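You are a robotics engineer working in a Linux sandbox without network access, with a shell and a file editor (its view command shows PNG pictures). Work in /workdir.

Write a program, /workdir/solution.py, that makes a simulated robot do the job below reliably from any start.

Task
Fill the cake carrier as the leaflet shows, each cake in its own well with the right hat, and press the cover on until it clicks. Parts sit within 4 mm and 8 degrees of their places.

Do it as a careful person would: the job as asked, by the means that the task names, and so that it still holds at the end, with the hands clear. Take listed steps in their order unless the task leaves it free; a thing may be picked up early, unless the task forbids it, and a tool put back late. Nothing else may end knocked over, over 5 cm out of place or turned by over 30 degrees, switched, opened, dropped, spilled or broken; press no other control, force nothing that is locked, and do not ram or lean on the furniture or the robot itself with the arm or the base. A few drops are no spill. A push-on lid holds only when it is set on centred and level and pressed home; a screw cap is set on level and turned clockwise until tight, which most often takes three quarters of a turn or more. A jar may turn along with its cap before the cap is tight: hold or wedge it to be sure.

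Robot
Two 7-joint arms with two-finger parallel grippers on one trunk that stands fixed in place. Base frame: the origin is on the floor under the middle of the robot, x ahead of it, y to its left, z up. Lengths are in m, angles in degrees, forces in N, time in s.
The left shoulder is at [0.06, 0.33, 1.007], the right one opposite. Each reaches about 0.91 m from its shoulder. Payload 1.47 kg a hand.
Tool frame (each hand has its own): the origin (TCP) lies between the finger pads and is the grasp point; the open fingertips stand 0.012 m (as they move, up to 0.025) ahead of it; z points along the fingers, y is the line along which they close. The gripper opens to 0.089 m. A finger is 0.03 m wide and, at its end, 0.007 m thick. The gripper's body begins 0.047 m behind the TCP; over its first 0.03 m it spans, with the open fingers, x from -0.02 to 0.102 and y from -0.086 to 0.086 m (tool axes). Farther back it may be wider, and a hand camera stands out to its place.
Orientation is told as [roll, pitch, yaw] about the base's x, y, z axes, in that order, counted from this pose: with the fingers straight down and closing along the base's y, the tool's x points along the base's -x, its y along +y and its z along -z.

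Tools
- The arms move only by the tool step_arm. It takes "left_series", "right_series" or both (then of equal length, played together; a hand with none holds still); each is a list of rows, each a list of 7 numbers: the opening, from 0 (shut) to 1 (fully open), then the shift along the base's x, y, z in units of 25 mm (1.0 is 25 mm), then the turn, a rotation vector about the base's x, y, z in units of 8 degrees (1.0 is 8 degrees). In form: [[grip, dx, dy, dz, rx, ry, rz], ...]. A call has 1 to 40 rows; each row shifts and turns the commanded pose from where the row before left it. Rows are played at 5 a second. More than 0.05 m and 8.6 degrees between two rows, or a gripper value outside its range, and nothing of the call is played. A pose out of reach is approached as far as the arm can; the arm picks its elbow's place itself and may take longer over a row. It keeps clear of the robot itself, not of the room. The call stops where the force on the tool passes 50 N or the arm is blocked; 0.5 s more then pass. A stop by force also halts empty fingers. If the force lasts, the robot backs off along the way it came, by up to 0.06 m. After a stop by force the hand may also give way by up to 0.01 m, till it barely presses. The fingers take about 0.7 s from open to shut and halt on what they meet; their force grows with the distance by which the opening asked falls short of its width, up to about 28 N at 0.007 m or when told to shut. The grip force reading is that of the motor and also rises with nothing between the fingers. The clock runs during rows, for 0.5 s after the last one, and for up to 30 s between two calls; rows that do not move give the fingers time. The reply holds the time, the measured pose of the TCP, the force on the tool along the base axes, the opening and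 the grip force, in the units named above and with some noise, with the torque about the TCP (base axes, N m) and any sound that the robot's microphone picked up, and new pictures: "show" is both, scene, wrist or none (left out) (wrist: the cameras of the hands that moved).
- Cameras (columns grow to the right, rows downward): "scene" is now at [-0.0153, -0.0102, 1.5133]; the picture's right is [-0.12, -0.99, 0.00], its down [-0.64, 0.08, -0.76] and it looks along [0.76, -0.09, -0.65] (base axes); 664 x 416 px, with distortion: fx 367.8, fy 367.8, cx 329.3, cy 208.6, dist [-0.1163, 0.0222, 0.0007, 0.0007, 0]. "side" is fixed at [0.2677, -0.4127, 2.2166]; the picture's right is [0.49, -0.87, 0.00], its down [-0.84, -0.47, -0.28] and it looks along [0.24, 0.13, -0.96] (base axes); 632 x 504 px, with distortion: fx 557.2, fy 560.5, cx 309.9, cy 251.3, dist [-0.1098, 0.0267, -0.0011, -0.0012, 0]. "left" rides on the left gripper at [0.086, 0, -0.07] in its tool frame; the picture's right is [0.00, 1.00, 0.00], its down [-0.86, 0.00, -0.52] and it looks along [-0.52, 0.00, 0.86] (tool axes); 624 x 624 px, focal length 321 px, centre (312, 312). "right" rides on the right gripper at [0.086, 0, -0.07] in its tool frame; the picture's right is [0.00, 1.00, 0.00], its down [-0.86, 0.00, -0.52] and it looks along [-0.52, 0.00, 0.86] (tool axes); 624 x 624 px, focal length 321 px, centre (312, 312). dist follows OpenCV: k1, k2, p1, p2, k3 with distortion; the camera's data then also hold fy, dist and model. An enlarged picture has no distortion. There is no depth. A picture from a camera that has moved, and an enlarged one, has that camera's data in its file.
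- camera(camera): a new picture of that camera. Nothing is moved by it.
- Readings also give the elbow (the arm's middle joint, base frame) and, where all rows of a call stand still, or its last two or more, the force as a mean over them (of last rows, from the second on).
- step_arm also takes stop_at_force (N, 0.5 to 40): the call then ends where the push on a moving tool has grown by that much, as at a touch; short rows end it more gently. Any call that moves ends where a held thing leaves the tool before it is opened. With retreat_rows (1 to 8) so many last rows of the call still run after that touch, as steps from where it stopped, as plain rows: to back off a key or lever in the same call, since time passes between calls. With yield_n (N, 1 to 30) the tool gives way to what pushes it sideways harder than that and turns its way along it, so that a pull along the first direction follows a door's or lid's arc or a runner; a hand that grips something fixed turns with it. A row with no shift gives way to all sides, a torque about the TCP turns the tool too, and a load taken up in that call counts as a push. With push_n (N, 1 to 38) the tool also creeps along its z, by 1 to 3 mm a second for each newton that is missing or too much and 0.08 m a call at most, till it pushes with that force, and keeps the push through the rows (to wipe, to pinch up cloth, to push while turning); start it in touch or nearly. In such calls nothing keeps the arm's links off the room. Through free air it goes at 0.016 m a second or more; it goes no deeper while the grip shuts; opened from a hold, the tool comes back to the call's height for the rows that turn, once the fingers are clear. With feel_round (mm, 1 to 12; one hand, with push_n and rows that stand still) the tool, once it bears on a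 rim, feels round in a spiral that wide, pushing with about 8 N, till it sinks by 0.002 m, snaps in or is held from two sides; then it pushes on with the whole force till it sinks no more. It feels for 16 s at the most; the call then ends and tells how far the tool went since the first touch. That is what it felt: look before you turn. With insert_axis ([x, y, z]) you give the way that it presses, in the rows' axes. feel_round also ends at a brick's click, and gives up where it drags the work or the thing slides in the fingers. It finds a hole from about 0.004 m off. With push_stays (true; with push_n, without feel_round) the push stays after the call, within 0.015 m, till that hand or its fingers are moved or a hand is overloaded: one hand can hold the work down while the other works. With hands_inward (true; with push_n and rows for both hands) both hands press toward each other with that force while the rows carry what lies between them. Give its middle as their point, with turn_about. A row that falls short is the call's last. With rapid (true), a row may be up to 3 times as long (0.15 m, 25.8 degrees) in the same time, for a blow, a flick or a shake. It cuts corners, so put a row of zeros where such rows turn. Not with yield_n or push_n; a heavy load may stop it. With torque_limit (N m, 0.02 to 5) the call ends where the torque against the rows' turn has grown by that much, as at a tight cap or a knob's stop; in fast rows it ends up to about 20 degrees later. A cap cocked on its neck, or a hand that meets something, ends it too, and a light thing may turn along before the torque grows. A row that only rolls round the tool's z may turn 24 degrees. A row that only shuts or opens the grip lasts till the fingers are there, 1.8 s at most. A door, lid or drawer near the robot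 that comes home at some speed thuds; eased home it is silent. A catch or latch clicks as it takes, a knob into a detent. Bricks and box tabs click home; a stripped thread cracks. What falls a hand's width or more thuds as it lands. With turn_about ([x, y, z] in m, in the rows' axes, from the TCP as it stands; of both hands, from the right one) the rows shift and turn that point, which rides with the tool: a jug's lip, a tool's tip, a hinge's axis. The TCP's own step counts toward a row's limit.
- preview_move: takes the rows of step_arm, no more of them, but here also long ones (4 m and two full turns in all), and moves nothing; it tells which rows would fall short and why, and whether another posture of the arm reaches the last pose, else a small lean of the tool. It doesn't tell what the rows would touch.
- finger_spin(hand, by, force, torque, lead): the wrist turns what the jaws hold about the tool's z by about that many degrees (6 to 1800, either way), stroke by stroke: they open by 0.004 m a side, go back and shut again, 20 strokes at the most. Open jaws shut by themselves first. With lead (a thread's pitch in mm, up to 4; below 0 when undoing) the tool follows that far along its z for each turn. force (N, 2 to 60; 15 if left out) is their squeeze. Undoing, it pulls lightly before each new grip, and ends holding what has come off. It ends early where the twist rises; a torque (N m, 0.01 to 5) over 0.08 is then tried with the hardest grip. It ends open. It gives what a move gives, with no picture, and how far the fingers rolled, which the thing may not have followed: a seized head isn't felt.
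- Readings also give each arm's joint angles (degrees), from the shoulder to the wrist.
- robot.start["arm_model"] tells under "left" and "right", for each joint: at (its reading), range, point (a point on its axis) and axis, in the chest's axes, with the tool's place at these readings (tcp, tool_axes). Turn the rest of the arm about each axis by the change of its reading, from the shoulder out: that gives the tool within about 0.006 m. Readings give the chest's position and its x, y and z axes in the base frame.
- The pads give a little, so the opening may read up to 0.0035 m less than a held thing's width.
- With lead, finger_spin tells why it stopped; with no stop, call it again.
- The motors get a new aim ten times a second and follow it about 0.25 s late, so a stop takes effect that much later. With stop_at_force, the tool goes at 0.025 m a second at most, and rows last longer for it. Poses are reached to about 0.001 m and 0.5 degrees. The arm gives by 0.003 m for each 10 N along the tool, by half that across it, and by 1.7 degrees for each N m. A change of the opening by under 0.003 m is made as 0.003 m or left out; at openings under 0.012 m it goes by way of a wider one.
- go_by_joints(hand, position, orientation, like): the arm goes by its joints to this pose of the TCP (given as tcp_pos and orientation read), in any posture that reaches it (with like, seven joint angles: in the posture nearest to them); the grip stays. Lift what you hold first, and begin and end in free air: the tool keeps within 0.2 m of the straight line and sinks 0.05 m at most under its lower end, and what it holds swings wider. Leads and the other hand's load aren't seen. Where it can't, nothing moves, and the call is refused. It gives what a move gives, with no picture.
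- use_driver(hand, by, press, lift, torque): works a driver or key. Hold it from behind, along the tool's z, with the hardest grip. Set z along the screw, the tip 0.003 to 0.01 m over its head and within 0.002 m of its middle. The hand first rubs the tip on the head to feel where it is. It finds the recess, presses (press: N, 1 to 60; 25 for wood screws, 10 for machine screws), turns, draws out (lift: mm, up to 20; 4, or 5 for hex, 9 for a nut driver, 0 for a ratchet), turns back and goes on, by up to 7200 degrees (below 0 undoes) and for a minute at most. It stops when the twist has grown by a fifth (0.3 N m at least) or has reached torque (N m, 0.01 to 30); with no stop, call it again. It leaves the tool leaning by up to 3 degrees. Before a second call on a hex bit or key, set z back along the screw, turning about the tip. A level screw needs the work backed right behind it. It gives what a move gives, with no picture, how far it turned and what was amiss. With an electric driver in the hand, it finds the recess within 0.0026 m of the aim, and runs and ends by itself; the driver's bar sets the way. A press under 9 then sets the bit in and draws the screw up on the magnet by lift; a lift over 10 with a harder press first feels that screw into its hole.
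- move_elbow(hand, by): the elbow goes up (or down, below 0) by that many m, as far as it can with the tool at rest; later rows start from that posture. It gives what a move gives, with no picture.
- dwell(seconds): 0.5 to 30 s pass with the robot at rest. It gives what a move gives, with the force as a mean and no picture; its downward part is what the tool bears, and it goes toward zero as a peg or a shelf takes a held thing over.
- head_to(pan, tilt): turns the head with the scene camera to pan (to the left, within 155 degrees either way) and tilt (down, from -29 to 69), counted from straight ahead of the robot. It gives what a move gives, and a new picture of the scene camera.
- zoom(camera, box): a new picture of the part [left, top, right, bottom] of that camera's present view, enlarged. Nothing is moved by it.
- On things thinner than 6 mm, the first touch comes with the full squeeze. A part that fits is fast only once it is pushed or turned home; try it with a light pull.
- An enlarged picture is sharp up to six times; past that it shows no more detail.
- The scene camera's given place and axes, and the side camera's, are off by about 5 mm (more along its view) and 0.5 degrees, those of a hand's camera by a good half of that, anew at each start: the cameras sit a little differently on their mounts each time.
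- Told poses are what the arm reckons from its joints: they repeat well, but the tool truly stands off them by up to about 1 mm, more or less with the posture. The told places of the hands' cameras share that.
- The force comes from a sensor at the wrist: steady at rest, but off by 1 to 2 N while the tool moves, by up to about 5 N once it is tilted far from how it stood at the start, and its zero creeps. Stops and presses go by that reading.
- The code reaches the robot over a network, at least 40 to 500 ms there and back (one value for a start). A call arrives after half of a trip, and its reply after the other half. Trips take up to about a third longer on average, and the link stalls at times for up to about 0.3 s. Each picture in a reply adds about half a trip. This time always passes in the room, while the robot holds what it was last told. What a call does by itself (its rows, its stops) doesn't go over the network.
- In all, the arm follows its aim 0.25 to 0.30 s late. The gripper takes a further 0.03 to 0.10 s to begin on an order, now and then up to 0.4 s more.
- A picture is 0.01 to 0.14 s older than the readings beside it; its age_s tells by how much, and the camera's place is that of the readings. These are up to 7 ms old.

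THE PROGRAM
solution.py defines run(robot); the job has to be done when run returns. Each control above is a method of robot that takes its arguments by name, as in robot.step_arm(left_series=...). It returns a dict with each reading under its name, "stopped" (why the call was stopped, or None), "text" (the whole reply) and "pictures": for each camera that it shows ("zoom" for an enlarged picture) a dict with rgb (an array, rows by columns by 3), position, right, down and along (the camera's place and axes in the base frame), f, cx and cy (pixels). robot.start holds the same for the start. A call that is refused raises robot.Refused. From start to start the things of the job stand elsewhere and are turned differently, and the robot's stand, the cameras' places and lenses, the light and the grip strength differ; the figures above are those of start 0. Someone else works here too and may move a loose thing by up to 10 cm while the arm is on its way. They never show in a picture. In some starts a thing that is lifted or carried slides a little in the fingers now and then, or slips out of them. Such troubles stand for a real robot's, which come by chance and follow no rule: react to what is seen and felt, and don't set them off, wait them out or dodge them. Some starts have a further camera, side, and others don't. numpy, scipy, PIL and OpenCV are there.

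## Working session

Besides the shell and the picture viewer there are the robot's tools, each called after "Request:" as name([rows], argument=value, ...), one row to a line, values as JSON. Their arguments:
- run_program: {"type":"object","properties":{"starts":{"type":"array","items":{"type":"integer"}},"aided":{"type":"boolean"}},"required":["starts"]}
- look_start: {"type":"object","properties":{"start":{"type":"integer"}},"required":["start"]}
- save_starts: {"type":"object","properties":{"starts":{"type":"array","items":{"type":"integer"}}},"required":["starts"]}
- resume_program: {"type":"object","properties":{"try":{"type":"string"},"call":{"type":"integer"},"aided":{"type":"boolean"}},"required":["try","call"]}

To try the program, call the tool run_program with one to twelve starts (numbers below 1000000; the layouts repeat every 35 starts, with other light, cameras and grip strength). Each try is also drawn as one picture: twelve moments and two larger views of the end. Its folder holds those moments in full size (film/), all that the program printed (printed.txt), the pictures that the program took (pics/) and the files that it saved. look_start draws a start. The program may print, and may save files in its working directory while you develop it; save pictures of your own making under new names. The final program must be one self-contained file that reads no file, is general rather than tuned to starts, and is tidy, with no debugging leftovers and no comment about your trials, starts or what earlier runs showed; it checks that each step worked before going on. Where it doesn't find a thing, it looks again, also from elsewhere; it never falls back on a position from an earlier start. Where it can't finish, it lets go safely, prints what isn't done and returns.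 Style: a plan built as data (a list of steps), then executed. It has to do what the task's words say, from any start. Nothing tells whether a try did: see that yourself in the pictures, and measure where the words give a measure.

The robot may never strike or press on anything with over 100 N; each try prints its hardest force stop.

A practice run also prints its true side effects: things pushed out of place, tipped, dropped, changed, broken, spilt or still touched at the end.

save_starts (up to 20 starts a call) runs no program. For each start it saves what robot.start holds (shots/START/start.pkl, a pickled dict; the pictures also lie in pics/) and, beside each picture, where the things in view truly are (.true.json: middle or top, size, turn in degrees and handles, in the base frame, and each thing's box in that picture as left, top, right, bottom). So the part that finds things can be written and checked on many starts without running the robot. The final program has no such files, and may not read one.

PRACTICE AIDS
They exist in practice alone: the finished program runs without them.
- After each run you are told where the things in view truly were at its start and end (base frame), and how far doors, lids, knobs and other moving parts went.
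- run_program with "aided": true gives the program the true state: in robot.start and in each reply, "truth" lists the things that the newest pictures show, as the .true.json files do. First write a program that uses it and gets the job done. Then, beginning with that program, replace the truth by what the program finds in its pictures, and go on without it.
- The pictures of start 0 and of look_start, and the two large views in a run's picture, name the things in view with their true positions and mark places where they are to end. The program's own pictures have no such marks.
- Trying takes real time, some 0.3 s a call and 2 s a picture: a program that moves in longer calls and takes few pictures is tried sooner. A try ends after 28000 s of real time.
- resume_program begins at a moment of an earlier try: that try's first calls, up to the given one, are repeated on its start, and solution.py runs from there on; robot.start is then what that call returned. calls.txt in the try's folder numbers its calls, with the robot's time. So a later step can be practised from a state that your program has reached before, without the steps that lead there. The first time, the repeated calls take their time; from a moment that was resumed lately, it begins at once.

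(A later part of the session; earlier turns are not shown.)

View /tmp/m.png

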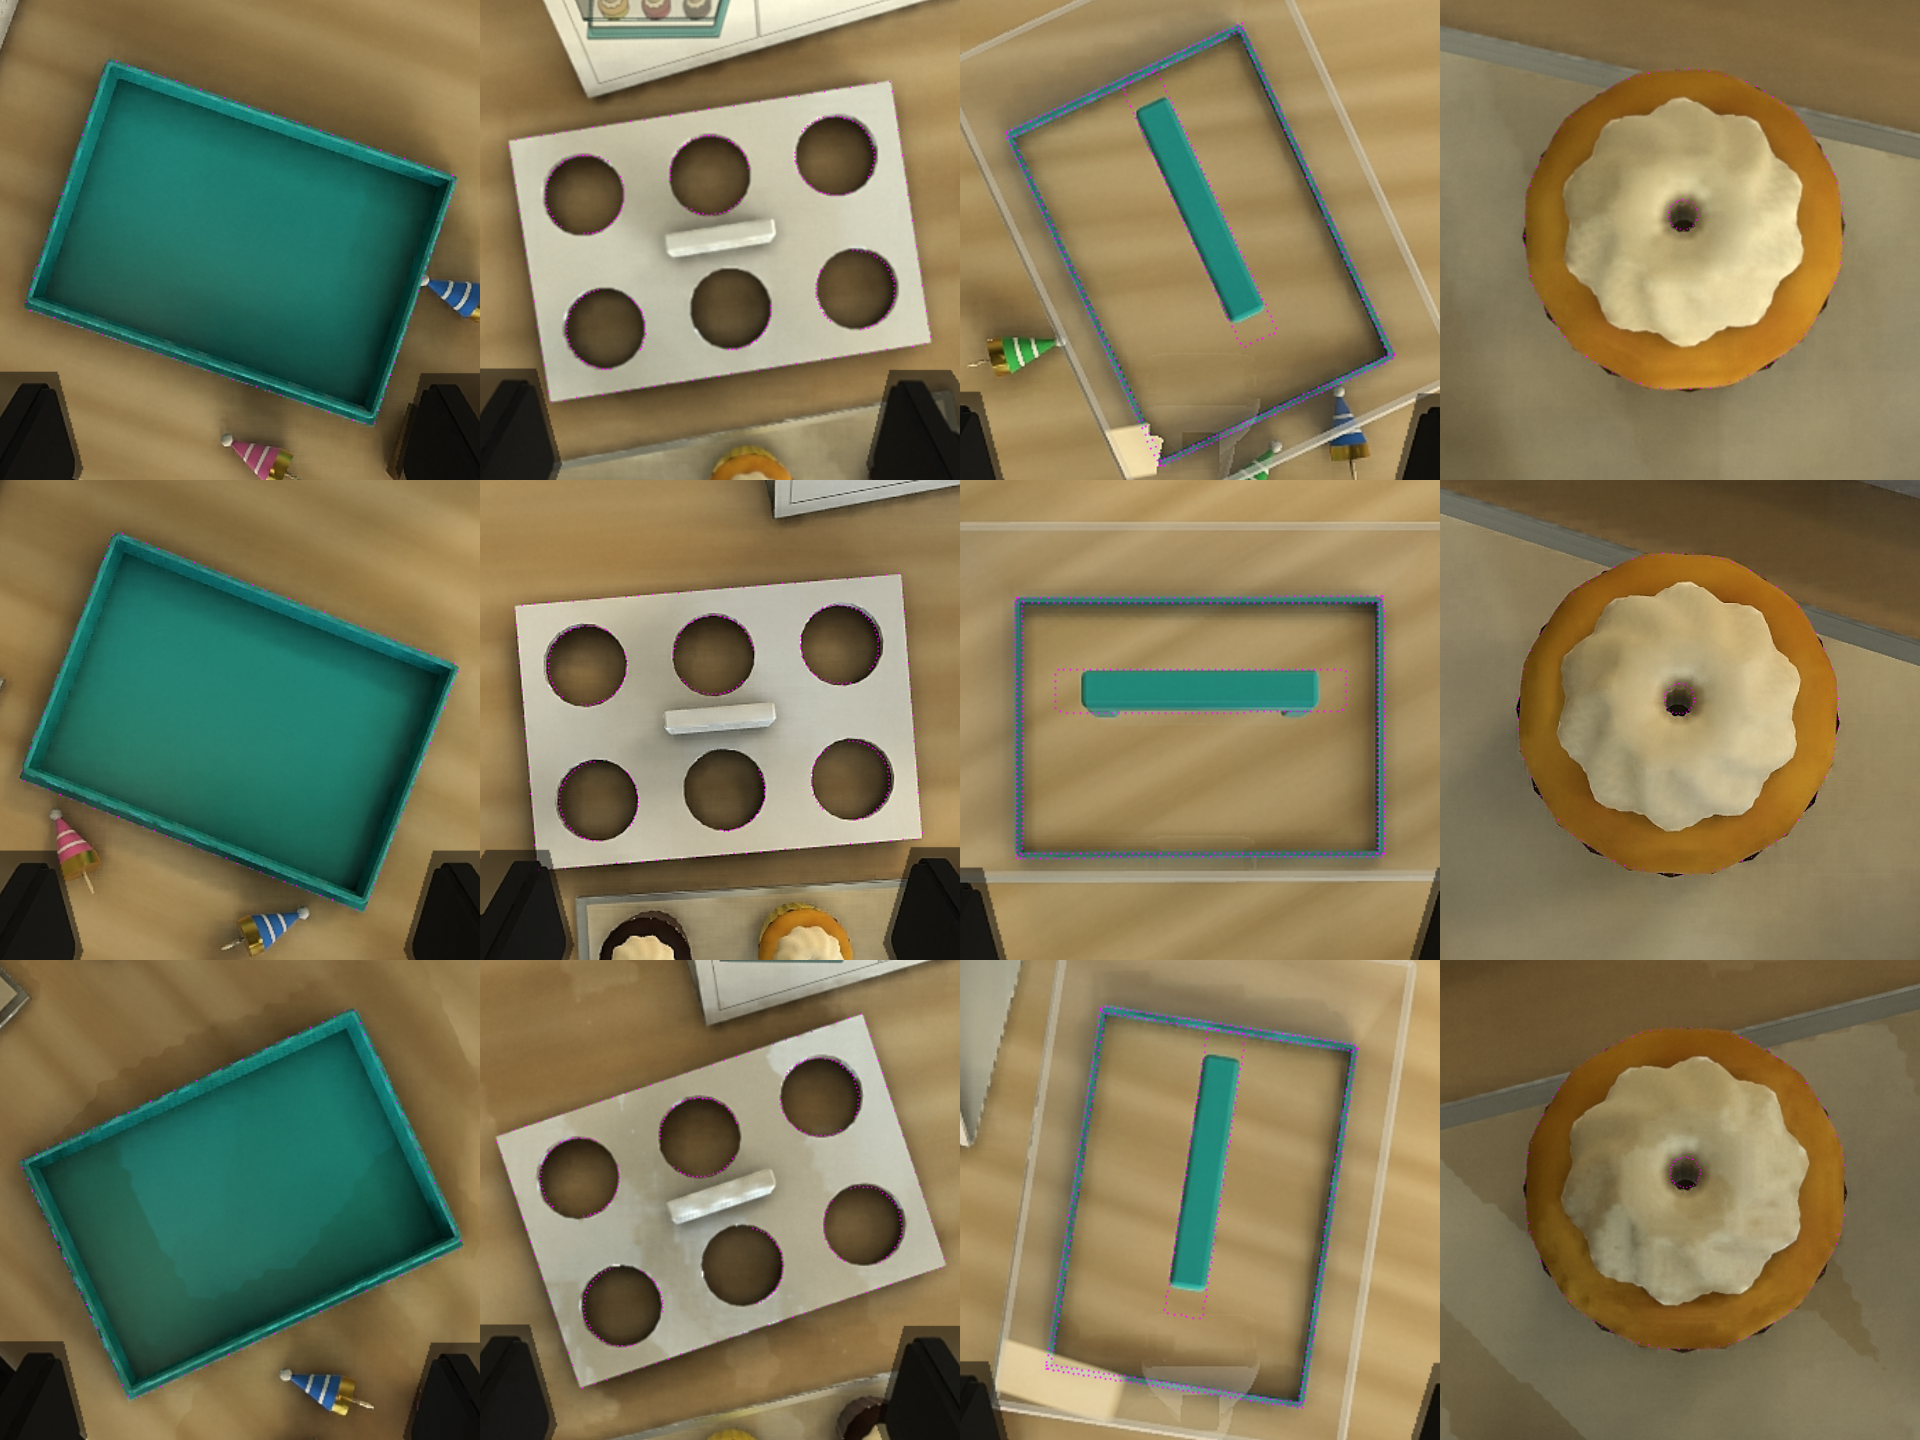

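```bash
cd /workdir && ls && wc -l src/*.py
```

```text
devlib.py
dl.py
dv.py
exp.py
exp_hat.py
kin.py
mont.py
pics
runs
shots
solution.py
src
start0
t1.py
t2.py
t3.py
t4.py
t5.py
t_table.py
tab.py
tables.pkl
   80 src/a_geom.py
  196 src/b_view.py
   48 src/c_things.py
  269 src/d_arm.py
  593 total
```

```bash
cd /workdir && cat src/a_geom.py src/b_view.py src/c_things.py
```

```text
"""Fill a cake carrier as its leaflet shows and press the cover on.

Poses are 4 x 4 matrices in the base frame, lengths are in m and angles in degrees.
"""
import itertools
from dataclasses import dataclass, field

import cv2
import numpy as np
from scipy.spatial.transform import Rotation

# ---------------------------------------------------------------- geometry

X, Y, Z = np.eye(3)
TABLE_Z = 0.74
FINGERS_DOWN = np.diag([-1.0, 1.0, -1.0, 1.0])


def frame(axes=np.eye(3), origin=(0, 0, 0)):
    pose = np.eye(4)
    pose[:3, :3], pose[:3, 3] = axes, origin
    return pose


def shift(x=0.0, y=0.0, z=0.0):
    return frame(origin=(x, y, z))


def turn(axis, degrees):
    return frame(Rotation.from_rotvec(np.asarray(axis) * degrees, degrees=True).as_matrix())


def planar(x, y, yaw, z=TABLE_Z):
    return shift(x, y, z) @ turn(Z, yaw)


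def apply(pose, points):
    """Points (n x 3) carried by one pose or by a stack of poses."""
    return np.asarray(points, float) @ np.swapaxes(pose[..., :3, :3], -1, -2) + pose[..., None, :3, 3]


def inverse(pose):
    return np.linalg.inv(pose)


def norm(v):
    return np.linalg.norm(v, axis=-1)


def unit(v):
    return v / norm(v)[..., None]


def heading(v):
    return np.degrees(np.arctan2(v[1], v[0]))


def tilt(pose):
    return np.degrees(np.arccos(np.clip(pose[2, 2], -1, 1)))


def tool(yaw, lean):
    """The hand's turn with the fingers leaning towards yaw and its camera on the side of yaw."""
    return turn(Z, yaw) @ turn(Y, -lean) @ FINGERS_DOWN @ turn(Z, 180)


def grid(xs, ys, zs):
    return np.array(list(itertools.product(*map(np.atleast_1d, (xs, ys, zs)))), float)


def ring(radius, z, count=24):
    a = np.arange(count) * 2 * np.pi / count
    return np.stack([radius * np.cos(a), radius * np.sin(a), np.full(count, z)], 1)


def outline(a, b, z, step=0.03):
    """Points round a rectangle with the half sides a and b."""
    xs, ys = (np.linspace(-h, h, int(2 * h / step) + 2) for h in (a, b))
    return np.vstack([grid(xs, (-b, b), z), grid((-a, a), ys[1:-1], z)])


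# ---------------------------------------------------------------- pictures

# Ranges of log(red / green), of log(blue / green) and of brightness, and the softness of the first two.
COLOURS = {
    "wood": ((0.05, 0.4), (-0.7, -0.24), (60, 999), 0.07),
    "block": ((0.19, 0.32), (-0.6, -0.3), (90, 999), 0.035),
    "teal": ((-9, -0.25), (-0.42, 0.1), (20, 999), 0.12),
    "white": ((-0.1, 0.07), (-0.21, 0.12), (80, 999), 0.04),
    "cream": ((-0.02, 0.135), (-0.45, -0.1), (110, 999), 0.03),
    "dark": ((-9, 9), (-9, 9), (-99, 75), 0.1),
    "chocolate": ((0.1, 0.62), (-0.8, -0.1), (-99, 85), 0.06),
    "red velvet": ((0.72, 9), (-0.8, 0.25), (20, 999), 0.15),
    "lemon": ((0.0, 0.65), (-9, -0.68), (60, 999), 0.12),
    "pink": ((0.3, 0.95), (-0.08, 0.6), (45, 999), 0.1),
    "green": ((-9, -0.15), (-9, -0.42), (25, 999), 0.12),
    "blue": ((-9, -0.08), (0.15, 9), (25, 999), 0.1),
}


def within(value, limits, soft):
    return np.clip(np.minimum(value - limits[0], limits[1] - value) / (2 * soft) + 0.5, 0, 1)


def likeness(rgb, colour):
    """How well colours match a named one, from 0 to 1."""
    redness, blueness, brightness, soft = COLOURS[colour]
    r, g, b = np.moveaxis(rgb + 8, -1, 0)
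    return (within(np.log(r / g), redness, soft) * within(np.log(b / g), blueness, soft)
            * within(np.maximum(np.maximum(r, g), b) - 8, brightness, 20))


def wood_gains(picture):
    """The gains that give the table top its standard colour."""
    pixels = np.asarray(picture["rgb"], np.float32)[::4, ::4].reshape(-1, 3)
    pixels = pixels[pixels[:, 1] > 60]
    warmth = (pixels[:, 0] - pixels[:, 2]) / (pixels[:, 0] + pixels[:, 2])
    level = np.percentile(warmth, 88)
    for _ in range(4):
        wood = np.abs(warmth - level) < 0.05
        level = np.median(warmth[wood])
    return np.float32((170, 142, 92)) / np.median(pixels[wood], 0)


def sample(image, pixels):
    at = np.clip(pixels - 0.5, -10, 5000).astype(np.float32)
    return cv2.remap(image, at[..., 0], at[..., 1], cv2.INTER_LINEAR)


class View:
    """A colour-corrected picture with its camera and a mask of where it shows the room."""

    def __init__(self, picture, gains, correction=np.eye(4)):
        self.rgb = np.asarray(picture["rgb"], np.float32) * gains
        axes = np.array([picture[name] for name in ("right", "down", "along")]).T
        self.pose = correction @ frame(axes, picture["position"])
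        self.eye = self.pose[:3, 3]
        self.focal = np.array([picture["f"], picture.get("fy", picture["f"])])
        self.centre = np.array([picture["cx"], picture["cy"]])
        self.dist = picture.get("dist")
        self.open = np.ones(self.rgb.shape[:2], np.float32)
        self.maps = {}

    def project(self, points):
        local = (points - self.eye) @ self.pose[:3, :3]
        xy = local[..., :2] / np.maximum(local[..., 2:], 1e-4)
        if self.dist is not None:
            r2 = np.minimum((xy ** 2).sum(-1, keepdims=True), 2.0)
            xy = xy * (1 + self.dist[0] * r2 + self.dist[1] * r2 ** 2)
        return xy * self.focal + self.centre

    def hide(self, points):
        """Mask out what a convex body covers."""
        pixels = np.clip(self.project(points), -3000, 3000).astype(np.int32)
        cv2.fillConvexPoly(self.open, cv2.convexHull(pixels), 0)

    def colour(self, name):
        if name not in self.maps:
            self.maps[name] = likeness(self.rgb, name)
        return self.maps[name]


def sweep(views, probes, centre, half, cell, yaws):
    """Slide and turn probes (colour, weight, points) over the table; gives score, yaw and place for each cell."""
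    reach = int(max(norm(points[:, :2]).max() for _, _, points in probes) / cell) + 2
    nx, ny = (2 * int(h / cell) + 1 for h in half)
    xs = centre[0] + (np.arange(nx + 2 * reach) - reach - nx // 2) * cell
    ys = centre[1] + (np.arange(ny + 2 * reach) - reach - ny // 2) * cell
    plane = np.stack([*np.meshgrid(xs, ys, indexing="ij"), np.zeros((len(xs), len(ys)))], -1)
    probes = [(name, weight, points, np.round(points[:, 2] / cell) * cell) for name, weight, points in probes]
    layers = {}
    for z in {z for *_, heights in probes for z in heights}:
        pixels = [view.project(plane + Z * (TABLE_Z + z)) for view in views]
        seen = [sample(view.open, at) for view, at in zip(views, pixels)]
        for name in {name for name, *_, heights in probes if z in heights}:
            total = sum(sample(view.colour(name), at) * s for view, at, s in zip(views, pixels, seen))
            layers[name, z] = total / np.maximum(sum(seen), 1)
    best, best_yaw = np.full((nx, ny), -9, np.float32), np.zeros((nx, ny))
    for yaw in yaws:
        score = np.zeros((nx, ny), np.float32)
        for name, weight, points, heights in probes:
            cells = np.rint(apply(turn(Z, yaw), points)[:, :2] / cell).astype(int) + reach
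            part = np.zeros_like(score)
            for (i, j), z in zip(cells, heights):
                part += layers[name, z][i:i + nx, j:j + ny]
            score += part * (weight / len(points))
        best_yaw[score > best] = yaw
        best = np.maximum(best, score)
    return best, best_yaw, plane[reach:-reach, reach:-reach, :2]


@dataclass
class Edge:
    """The border of a colour: the outline of convex points, or (with a side) a loop through them.

    With normals, only the stretches whose surface faces the camera count.
    """
    colour: str
    points: np.ndarray
    normals: np.ndarray = None
    side: int = 0

    def trace(self, view, pose):
        """Points along the border as the view shows it, and the picture's directions out of the colour."""
        placed = apply(pose, self.points)
        pixels = view.project(placed)
        a = np.arange(len(pixels)) if self.side else cv2.convexHull(np.float32(pixels), returnPoints=False)[:, 0]
        b = np.roll(a, -1)
        lengths = norm(pixels[b] - pixels[a]) + 1e-9
        if self.normals is not None:
            facing = (unit(view.eye - placed) * (self.normals @ pose[:3, :3].T)).sum(1)
            lengths *= facing[a] + facing[b] > (0.2 if self.side else -0.3)
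        ends = np.cumsum(lengths)
        count = int(min(ends[-1] / 3, 100))
        along = (np.arange(count) + 0.5) * ends[-1] / max(count, 1)
        k = np.searchsorted(ends, along)
        rest = ((ends[k] - along) / lengths[k])[:, None]
        way = (pixels[b] - pixels[a])[k] / lengths[k, None]
        points = rest * self.points[a[k]] + (1 - rest) * self.points[b[k]]
        return points, way[:, ::-1] * (1, -1) * (self.side or 1)

    def match(self, view, pose, reach):
        """For each visible point: the point, its direction, where its border is (NaN if nowhere), metres a pixel."""
        points, out = self.trace(view, pose)
        pixels = view.project(apply(pose, points))
        if len(points):
            shown = sample(view.open, pixels[:, None] + out[:, None] * np.c_[[-2, 2]]).min(1) > 0.99
            points, out, pixels = points[shown], out[shown], pixels[shown]
        if not len(points):
            return None
        scale = norm(apply(pose, points) - view.eye) / view.focal[0]
        span = int(max(reach / scale.mean(), 2)) + 3
        offsets = np.arange(-span, span + 1.0)
        rgb = sample(view.rgb, pixels[:, None] + out[:, None] * offsets[:, None])
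        inside = likeness(rgb, self.colour)
        falls = np.maximum(inside[:, :-4], inside[:, 1:-3]) - np.minimum(inside[:, 3:-1], inside[:, 4:])
        contrast = norm(rgb[:, 2:] - rgb[:, :-2])
        strength = np.sqrt(contrast[:, 1:-1]) * np.maximum(falls, 0) * (1 - 0.4 * np.abs(offsets[2:-2]) / span)
        rows, best = np.arange(len(points)), strength.argmax(1)
        before, peak, after = (contrast[rows, best + i] for i in range(3))
        fine = np.clip((after - before) / np.maximum(2 * (2 * peak - before - after), 1e-3), -0.7, 0.7)
        found = np.where((falls[rows, best] > 0.25) & (peak > 8), offsets[best + 2] + fine, np.nan)
        return points, out, (pixels * out).sum(1) + found, scale


def fit(views, edges, pose, slack, axes=np.eye(3), reaches=(0.006, 0.004, 0.002, 0.001)):
    """Move a pose until its edges lie on those in the pictures; gives the pose and the share of edges found.

    slack says how far it may go: along three axes (m) and about them (degrees).
    """
    def moved(step):
        step = step * slack
        spin = Rotation.from_rotvec(axes @ step[3:], degrees=True).as_matrix()
        return frame(spin @ pose[:3, :3], pose[:3, 3] + axes @ step[:3])

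    def misses(step):
        at = moved(step)
        return np.concatenate([((view.project(apply(at, points)) * out).sum(1) - border) * scale
                               for view, points, out, border, scale in matches])

    step, share = np.zeros(6), 0.0
    for reach in reaches:
        found = [(view, edge.match(view, moved(step), reach)) for view in views for edge in edges]
        matches = [(view, *match) for view, match in found if match]
        if not matches:
            return pose, 0.0
        noise = np.concatenate([match[-1] for match in matches]) + 0.0003
        for tolerance in np.geomspace(reach, reach / 3, 4):
            miss = misses(step)
            good = np.isfinite(miss)
            slopes = np.stack([(misses(step + 0.01 * one) - miss) / 0.01 for one in np.eye(6)], 1)[good]
            weights = (1 / (1 + (miss / np.maximum(tolerance, noise / 2)) ** 2) ** 2 / noise ** 2)[good]
            normal = slopes.T * weights
            step -= np.linalg.solve(normal @ slopes + np.eye(6), normal @ miss[good] + step)
        share = np.mean(np.abs(np.nan_to_num(misses(step), nan=1.0)) < 1.2 * noise)
    return moved(step), share

# ---------------------------------------------------------------- the things: shapes and looks

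FLAVOURS = ("chocolate", "red velvet", "lemon")
HAT_COLOURS = ("pink", "green", "blue")
FLOOR = 0.004
WELLS = grid((-0.075, 0, 0.075), (-0.0405, 0.0405), 0)
CAKE_TOP = 0.046
HAT_LYING = shift(0, 0, 0.0145) @ turn(Y, 103.3)


def corners(a, b, zs):
    return grid((-a, a), (-b, b), zs)


def radial(lift=0.0):
    return unit(ring(1, lift))


def cone_radius(z):
    return 0.0125 - (z - 0.010) * 0.375


def ball(centre, radius):
    return np.vstack([ring(radius * np.cos(a), radius * np.sin(a), 16) for a in np.linspace(-1.4, 1.4, 9)]) + centre


def edges_of(kind, colour=None):
    if kind == "base":
        return [Edge("teal", np.vstack([corners(0.126, 0.09, (0, FLOOR)), corners(0.117, 0.081, 0.022)]))]
    if kind == "insert":
        wells = [Edge("white", ring(0.024, z) + well, radial() * way, 1)
                 for well in WELLS for z, way in ((0.020, 1), (0.016, -1))]
        return wells + [Edge("white", corners(0.114, 0.078, (0.016, 0.020)))]
    if kind == "cover":
        bars = [(0.121, 0.123), (-0.087, 0.087)], [(-0.123, 0.123), (0.085, 0.087)]
        return [Edge("teal", grid(*bar, (0, 0.005)) * (way, way, 1)) for bar in bars for way in (1, -1)] + [
            Edge("teal", corners(0.06, 0.008, (0.130, 0.142)))]
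    if kind == "cake":
        body = [(0.019, 0), (0.0248, 0.026), (0.0255, 0.029), (0.024, 0.033)]
        return [Edge(colour, np.vstack([ring(r, z, 32) for r, z in body])),
                Edge("cream", ring(0.0022, 0.0435), None, 1)]
    if kind == "hat":
        flank = radial(0.375)
        stripes = ((0.010, 1), (0.0175, -1), (0.0195, 1), (0.027, -1), (0.029, 1))
        cone = np.vstack([ring(cone_radius(z), z) for z in (0.010, 0.038)])
        return [Edge(colour, ring(cone_radius(z), z), flank, -side) for z, side in stripes] + [
            Edge(colour, cone, np.vstack([flank, flank])), Edge("white", ball(Z * 0.043, 0.004))]
```

```bash
cd /workdir && cat src/d_arm.py; cat dl.py; cat t5.py
```

```text
# ---------------------------------------------------------------- the robot's body and its motion

FULL_WIDTH = 0.0888
CAMERA_AT = np.array([0.086, 0.0, -0.07])
CAMERA_LEAN = 31.0


class Trouble(Exception):
    """A step went wrong and is worth another try."""


def tip_ahead(width):
    """How far the fingertips stand ahead of the TCP."""
    return np.sqrt(0.055 ** 2 - (width / 2 - 0.009) ** 2) - 0.030


def hand_balls(width):
    """The gripper and its camera as balls (x, y, z, radius) in the tool frame."""
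    tip, half = tip_ahead(width), width / 2
    pads = [(x, half + 0.0035, tip - back, 0.0035) for x in (-0.0115, 0, 0.0115) for back in (0.0035, 0.012)]
    shanks = [(x, half + 0.006, tip - back, 0.006) for x in (-0.009, 0.009) for back in (0.023, 0.035)]
    side = np.array(pads + shanks + [
        (0, half + 0.014, tip - 0.048, 0.016), (0, half + 0.026, tip - 0.063, 0.017),
        (0, half / 2 + 0.031, tip / 2 - 0.077, 0.018), (0, 0.017, -0.067, 0.022),
        (0, 0.024, -0.095, 0.029), (0.086, 0.007, -0.076, 0.023)])
    middle = [(0.05, 0, -0.092, 0.016), (0, 0, -0.125, 0.041), (0, 0, -0.16, 0.041)]
    return np.vstack([side, side * (1, -1, 1, 1), middle])


class Solids:
    """Obstacles, each a box (pose, half sides) padded by a radius."""

    def __init__(self, boxes):
        poses, halves, pads = zip(*boxes)
        self.into, self.half, self.pad = inverse(np.array(poses)), np.array(halves, float), np.array(pads)

    def distances(self, points, which=slice(None)):
        into = self.into[which].astype(np.float32)
        local = points.astype(np.float32) @ into[:, :3, :3].reshape(-1, 3).T + into[:, :3, 3].ravel()
        out = np.abs(local).reshape(len(points), -1, 3) - self.half[which].astype(np.float32)
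        x, y, z = out[..., 0], out[..., 1], out[..., 2]
        beyond = np.sqrt(np.maximum(x, 0) ** 2 + np.maximum(y, 0) ** 2 + np.maximum(z, 0) ** 2)
        return beyond + np.minimum(np.maximum(np.maximum(x, y), z), 0) - self.pad[which]

    def gap(self, points, radii):
        """The least clearance, up to 0.05, of each of n sets of balls (n x k x 3)."""
        middles = points.mean(0)
        spread = norm(points - middles).max(0) + radii
        near = self.distances(middles) - spread[:, None] < 0.05
        gaps = np.full(len(points), 0.05)
        balls = near.any(1)
        if balls.any():
            each = self.distances(points[:, balls].reshape(-1, 3), near.any(0)).min(1)
            gaps = np.minimum(gaps, (each.reshape(len(points), -1) - radii[balls]).min(1))
        return gaps


def spins(axis, angles):
    return Rotation.from_rotvec(np.outer(angles, axis)).as_matrix()


class Arm:
    """Kinematics of one arm; joint angles are in radians."""

    UPPER = np.array([0.0525, 0, 0.293])
    FORE = np.array([-0.0775, 0, 0.3425])
    HAND = np.array([-0.076, 0, 0.2468])
    FLIP = np.diag([-1.0, -1.0, 1.0])
    LINKS = [("shoulder", [(0, 0, -0.19, 0.055), (0, 0, -0.1, 0.055)]),
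             ("upper", [(0, 0.085, 0, 0.055), (0, 0.08, 0.1, 0.055), (0, 0, 0.17, 0.055)]),
             ("elbow", [(0, 0, 0, 0.055), (0, 0.09, 0, 0.052), (-0.0775, 0.085, 0.06, 0.052),
                        (-0.0775, 0, 0.08, 0.05), (-0.0775, 0, 0.17, 0.05)]),
             ("fore", [(0, 0.04, -0.13, 0.045), (0, 0.075, -0.07, 0.04), (0, 0.075, 0, 0.045)]),
             ("wrist", [(0, 0, 0, 0.047), (-0.076, 0, -0.025, 0.047), (-0.076, 0, 0.02, 0.045),
                        (-0.076, 0, 0.07, 0.043)])]
    RADII = np.array([ball[3] for _, balls in LINKS for ball in balls])

    def __init__(self, start, name):
        model = start["arm_model"][name]
        self.name, self.side = name, 1 if name == "left" else -1
        self.limits = np.radians(np.array(model["range"]) + (6, -6))
        self.limits[1, 0] = np.radians(-62)
        self.shoulder = np.array(start["chest position"]) + model["point"][0]

    def frames(self, q):
        """Axes and origin of each link for a stack of postures."""
        k, n = -self.side, len(q)
        shoulder = np.tile(self.shoulder, (n, 1))
        upper = spins(Z, k * q[:, 0]) @ spins(Y, q[:, 1])
        rolled = upper @ spins(Z, k * q[:, 2])
        elbow_at, elbow = shoulder + rolled @ self.UPPER, rolled @ spins(Y, q[:, 3])
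        wrist_at, fore = elbow_at + elbow @ self.FORE, elbow @ spins(Z, k * q[:, 4])
        wrist = fore @ spins(Y, q[:, 5])
        return {"shoulder": (np.tile(np.eye(3), (n, 1, 1)), shoulder), "upper": (upper, shoulder),
                "elbow": (elbow, elbow_at), "fore": (fore, wrist_at), "wrist": (wrist, wrist_at),
                "tool": (wrist @ spins(Z, k * q[:, 6]) @ self.FLIP, wrist_at + wrist @ self.HAND)}

    def tool_pose(self, q):
        axes, origin = self.frames(q[None])["tool"]
        return frame(axes[0], origin[0])

    def solve(self, pose):
        """The postures that reach a pose, for each of a fine row of angles of the last joint."""
        k = -self.side
        q7 = np.radians(np.arange(-168, 169, 2.0))
        wrist = pose[:3, :3] @ self.FLIP @ spins(Z, -k * q7)
        span = pose[:3, 3] - wrist @ self.HAND - self.shoulder
        a, b = norm(self.UPPER), norm(self.FORE)
        cos_bend = (norm(span) ** 2 - a * a - b * b) / (2 * a * b)
        fits = np.abs(cos_bend) < 0.99
        if not fits.any():
            return np.zeros((0, 7))
        q7, wrist, span = q7[fits], wrist[fits], unit(span[fits])
        q4 = np.arccos(cos_bend[fits]) + np.arctan2(*self.UPPER[::2]) - np.arctan2(*self.FORE[::2])
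        bend = spins(Y, q4)
        own_span, own_fore = unit(self.UPPER + bend @ self.FORE), bend[:, :, 2]
        along = (own_span * own_fore).sum(1)
        own_out = own_fore - along[:, None] * own_span
        lean = (wrist[:, :, 1] * span).sum(1)
        across = wrist[:, :, 1] - lean[:, None] * span + 1e-12
        cos_swivel = -along * lean / (norm(own_out) * norm(across))
        sin_swivel = np.sqrt(np.clip(1 - cos_swivel ** 2, 0, 1))
        own = np.stack([own_span, unit(own_out), np.cross(own_span, unit(own_out))], -2)
        found = []
        for sign in (1, -1):
            out = cos_swivel[:, None] * unit(across) + sign * sin_swivel[:, None] * np.cross(span, unit(across))
            rolled = np.stack([span, out, np.cross(span, out)], -1) @ own
            rest = np.swapaxes(rolled @ bend, 1, 2) @ wrist
            q5, q6 = np.arctan2(-rest[:, 0, 1], rest[:, 1, 1]), np.arctan2(-rest[:, 2, 0], rest[:, 2, 2])
            for way in (1, -1):
                q1 = np.arctan2(way * rolled[:, 1, 2], way * rolled[:, 0, 2])
                q2 = way * np.arccos(np.clip(rolled[:, 2, 2], -1, 1))
                q3 = np.arctan2(way * rolled[:, 2, 1], -way * rolled[:, 2, 0])
                found.append(np.stack([k * q1, q2, k * q3, q4, k * q5, q6, q7], 1)[sin_swivel > 0])
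        q = np.vstack(found)
        return q[((q > self.limits[:, 0]) & (q < self.limits[:, 1])).all(1)]

    def strain(self, q):
        """How awkward postures are: twisted, near a limit or near a singularity."""
        spare = np.minimum(q - self.limits[:, 0], self.limits[:, 1] - q)
        return (q ** 2 @ (0.25, 0.05, 0.4, 0, 0.12, 0, 0.03) + np.exp(-spare / 0.1).sum(1)
                + 0.5 * np.exp(-(q[:, 5] / 0.2) ** 2) + np.exp(-(q[:, 3] - 0.5) / 0.15))

    def balls(self, q, tool_balls):
        frames = self.frames(q)
        parts = [(name, np.array(balls)[:, :3] * (1, self.side, 1)) for name, balls in self.LINKS]
        points = [at @ np.swapaxes(frames[name][0], 1, 2) + frames[name][1][:, None]
                  for name, at in parts + [("tool", tool_balls[:, :3])]]
        return np.concatenate(points, 1), np.concatenate([self.RADII, tool_balls[:, 3]])

    def gap(self, q, tool_balls, solids):
        """The clearance of each posture from the obstacles and from the arm itself."""
        points, radii = self.balls(q, tool_balls)
        gaps = solids.gap(points[:, 2:], radii[2:])
        for inner, outer, margin in ((slice(0, 5), slice(10, None), 0.025), (slice(5, 11), slice(17, None), 0.01)):
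            apart = norm(points[:, inner, None] - points[:, None, outer]) - radii[inner, None] - radii[outer]
            gaps = np.minimum(gaps, apart.min((1, 2)) - margin)
        return gaps

    def posture(self, pose, tool_balls, solids, near=None, pull=0.1):
        """The easiest free posture for a pose and its cost, or None."""
        q = self.solve(pose)
        cost = self.strain(q) + (0 if near is None else pull * ((q - near) ** 2).sum(1))
        order = np.argsort(cost)
        for batch in (order[:12], order[12::3]):
            if len(batch):
                gaps = self.gap(q[batch], tool_balls, solids)
                if gaps.max() > 0:
                    total = np.where(gaps > 0, cost[batch] + 0.5 * np.exp(-np.abs(gaps) / 0.015), np.inf)
                    return q[batch[total.argmin()]], total.min()
        return None

    def route(self, start, goal, tool_balls, solids):
        """Postures that lead to the goal along straight, free lines in joint space."""
        ends = np.minimum(self.gap(np.array([start, goal]), tool_balls, solids), 0.004) - 0.002

        def free(a, b, least):
            steps = np.linspace(a, b, int(np.abs(b - a).max() / 0.05) + 3)
            return self.gap(steps, tool_balls, solids).min() > least

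        if free(start, goal, ends.min()):
            return [goal]
        chance = np.random.default_rng(0)
        from_start, from_goal = [], []
        for spread in np.linspace(0.1, 0.9, 300):
            via = start + chance.uniform() * (goal - start) + chance.normal(0, spread, 7) - 0.2 * np.eye(7)[1]
            via = np.clip(via, *self.limits.T)
            if self.gap(via[None], tool_balls, solids)[0] < 0.005:
                continue
            first, last = free(start, via, ends[0]), free(via, goal, ends[1])
            if first and last:
                return [via, goal]
            pairs = [(via, b) for b in from_goal[-4:] if first] + [(a, via) for a in from_start[-4:] if last]
            for a, b in pairs:
                if free(a, b, 0.002):
                    return [a, b, goal]
            from_start += [via] * int(first)
            from_goal += [via] * int(last)
        raise Trouble(f"no free way for the {self.name} arm")


class Hand(Arm):
    """One arm with its gripper and its camera, as it is driven."""

    def __init__(self, robot, name):
        super().__init__(robot.start, name)
        self.robot, self.reply = robot, robot.start
        self.aim, self.opening = self.pose, FULL_WIDTH
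        self.mount = np.eye(4)

    def read(self, what):
        return np.array(self.reply[f"{self.name}_{what}"], float)

    @property
    def pose(self):
        axes = Rotation.from_euler("xyz", self.read("orientation"), degrees=True).as_matrix()
        return frame(axes, self.read("tcp_pos")) @ FINGERS_DOWN

    @property
    def joints(self):
        return np.radians(self.read("joint angles"))

    def go(self, q, splits=4):
        """Go to a posture by the joints, in halves where the way is bent or is refused."""
        pose, half_way = self.tool_pose(q), (self.joints + q) / 2
        sag = self.tool_pose(half_way)[:3, 3] - (pose[:3, 3] + self.pose[:3, 3]) / 2
        if not splits or (norm(sag) < 0.08 and sag[2] > -0.03):
            angles = Rotation.from_matrix((pose @ FINGERS_DOWN)[:3, :3]).as_euler("xyz", degrees=True)
            try:
                self.reply = self.robot.go_by_joints(hand=self.name, position=pose[:3, 3].tolist(),
                                                     orientation=angles.tolist(), like=np.degrees(q).tolist())
            except self.robot.Refused as why:
                if not splits:
                    raise Trouble(f"the {self.name} arm refused a move: {why}")
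            else:
                self.aim = self.pose if self.reply["stopped"] else pose
                if self.reply["stopped"]:
                    raise Trouble(f"the {self.name} arm stopped: {self.reply['stopped']}")
                return
        self.go(half_way, splits - 1)
        self.go(q, splits - 1)

    def line(self, pose, stride=0.02, rest=0, **options):
        """Move straight to a pose; tells whether the hand got there without a stop."""
        way = pose[:3, 3] - self.aim[:3, 3]
        twist = Rotation.from_matrix(pose[:3, :3] @ self.aim[:3, :3].T).as_rotvec(degrees=True)
        count = int(np.clip(np.ceil(max(norm(way) / stride, norm(twist) / 5)), 1, 40 - rest))
        grip = float(np.clip(self.opening / FULL_WIDTH, 0, 1))
        rows = [[grip, *(way / count / 0.025).tolist(), *(twist / count / 8).tolist()]] * count
        self.reply = self.robot.step_arm(**{f"{self.name}_series": rows + [[grip] + [0.0] * 6] * rest}, **options)
        self.aim = self.pose if self.reply["stopped"] else pose
        return not self.reply["stopped"]

    def grip(self, opening):
        if opening != self.opening:
            self.opening = opening
            self.line(self.aim, rest=2)

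    def view(self, picture):
        view = View(picture)
        return view

    def look(self):
        return self.view(self.robot.camera(camera=self.name)["pictures"][self.name])

    def camera_pose(self, place, yaw, lean):
        """The tool pose that has the camera at a place, looking lean degrees off straight down towards yaw."""
        return shift(*place) @ tool(yaw, CAMERA_LEAN + lean) @ shift(*-CAMERA_AT)
import pickle,glob,time,sys,os
import numpy as np, cv2
np.set_printoptions(precision=4,suppress=True,linewidth=170)
def data(only=None):
    D={}
    for f in glob.glob('/workdir/runs/01[678]_start*/shots.pkl'):
        s=int(f.split('start')[1].split('/')[0])
        if only is None or s in only: D[s]=pickle.load(open(f,'rb'))
    return dict(sorted(D.items()))
def src(*names): return ''.join(open(f'/workdir/src/{n}.py').read() for n in names)
def sheet(ims,cols,out='/tmp/m.png',scale=1):
    ims=[cv2.resize(np.clip(i,0,255).astype(np.uint8),None,fx=scale,fy=scale,interpolation=cv2.INTER_AREA if scale<1 else cv2.INTER_CUBIC) for i in ims]
    H=max(i.shape[0] for i in ims);W=max(i.shape[1] for i in ims)
    m=np.zeros((H*-(-len(ims)//cols),W*cols,3),np.uint8)
    for k,i in enumerate(ims): m[k//cols*H:k//cols*H+i.shape[0],k%cols*W:k%cols*W+i.shape[1]]=i if i.ndim==3 else i[...,None]
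    cv2.imwrite(out,m[:,:,::-1])
def draw(v,edges,pose,im=None,col=(255,0,255),match=None):
    import __main__ as M
    im=np.ascontiguousarray(np.clip(v.rgb,0,255).astype(np.uint8)) if im is None else im
    for e in edges:
        p,o=e.trace(v,pose)
        if len(p):
            for u in v.project(M.apply(pose,p)):
                if 0<=u[0]<im.shape[1] and 0<=u[1]<im.shape[0]: im[int(u[1]),int(u[0])]=col
    return im
def crop(v,im,P,rad,size=300):
    u=v.project(np.array(P,float)); k=rad*v.focal[0]/np.linalg.norm(P-v.eye)
    A=np.array([[size/2/k,0,size/2-(u[0]-.5)*size/2/k],[0,size/2/k,size/2-(u[1]-.5)*size/2/k]])
    return cv2.warpAffine(im,A,(size,size),flags=cv2.INTER_NEAREST if k<size/4 else cv2.INTER_AREA)
def fixed(only=None):
    import __main__ as M
    Mt={}
    for h in('left','right'):
        L=[]
        for s in range(20):
            d=pickle.load(open(f'/workdir/shots/{s}/start.pkl','rb'))
            P=M.frame(M.Rotation.from_euler('xyz',d[h+'_orientation'],degrees=True).as_matrix(),d[h+'_tcp_pos'])@M.FINGERS_DOWN
            L.append(M.View(d['pictures'][h],1,M.inverse(P)).pose)
        Mt[h]=np.mean(L,0)
    D=data(only)
    for d in D.values():
        for sh in d['shots']: sh['pose']=M.View(sh['pic'],1).pose@M.inverse(Mt[sh['hand']])
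    return D
from dl import *
exec(src('a_geom','b_view','c_things','d_arm'))
D=fixed()
exec(open('t4.py').read().split('D=fixed()')[1].split('res=[]')[0])
def prep(d,bias=(0,0,0)):
    C={h:cal(d,h,P)[0]@shift(*bias) for h in('left','right')}
    G={h:np.mean([wood_gains(sh['pic']) for sh in d['shots'] if sh['hand']==h and sh['tag'][0]=='s'],0) for h in C}
    for sh in d['shots']:
        T=sh['pose']; v=sh['v']=View(sh['pic'],G[sh['hand']],T@inverse(C[sh['hand']])@inverse(T))
        w=sh['width']/2; tip=tip_ahead(2*w)
        for s in(1,-1):
            v.hide(apply(T,grid((-.017,.017),(s*(w-.001),s*(w+.014)),(tip+.001,tip-.05))))
            v.hide(apply(T,np.vstack([grid((-.017,.022),(s*(w+.001),s*(w+.03)),tip-.037),grid((-.017,.022),(s*.012,s*.1),-.058)])))
        v.hide(apply(T,grid((-.03,.027),(-.1,.1),(-.046,-.06))))
def tpose(t): return planar(*t['centre'][:2],t['yaw'],t['centre'][2]-t['size'][2]/2)
if __name__=='__main__' and 't5' in sys.argv[0]:
  ims=[]
  for s in (0,5,8):
    d=D[s]; prep(d)
    for tag,rad in(('base',.16),('insert',.14),('cover',.15),('cake zoom',.04)):
        sh=[x for x in d['shots'] if x['tag']==tag][0]; v=sh['v']; k=tag.split()[0]
        t=[t for t in d['truth'] if k in t['name']][0]; col=t['name'].split(' bite')[0]
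        E=edges_of(k,col); p,q=fit([v],E,tpose(t),(.005,.005,.003,.01,.01,2))
        print(s,k,(p-tpose(t))[:3,3]*1000,round(heading(p[:,0])-t['yaw'],2),round(q,2))
        im=draw(v,E,p); im[v.open==0]//=2; ims.append(crop(v,im,np.array(t['centre'])-[0,0,.04*(k=='cover')],rad,480))
  sheet(ims,4)
```

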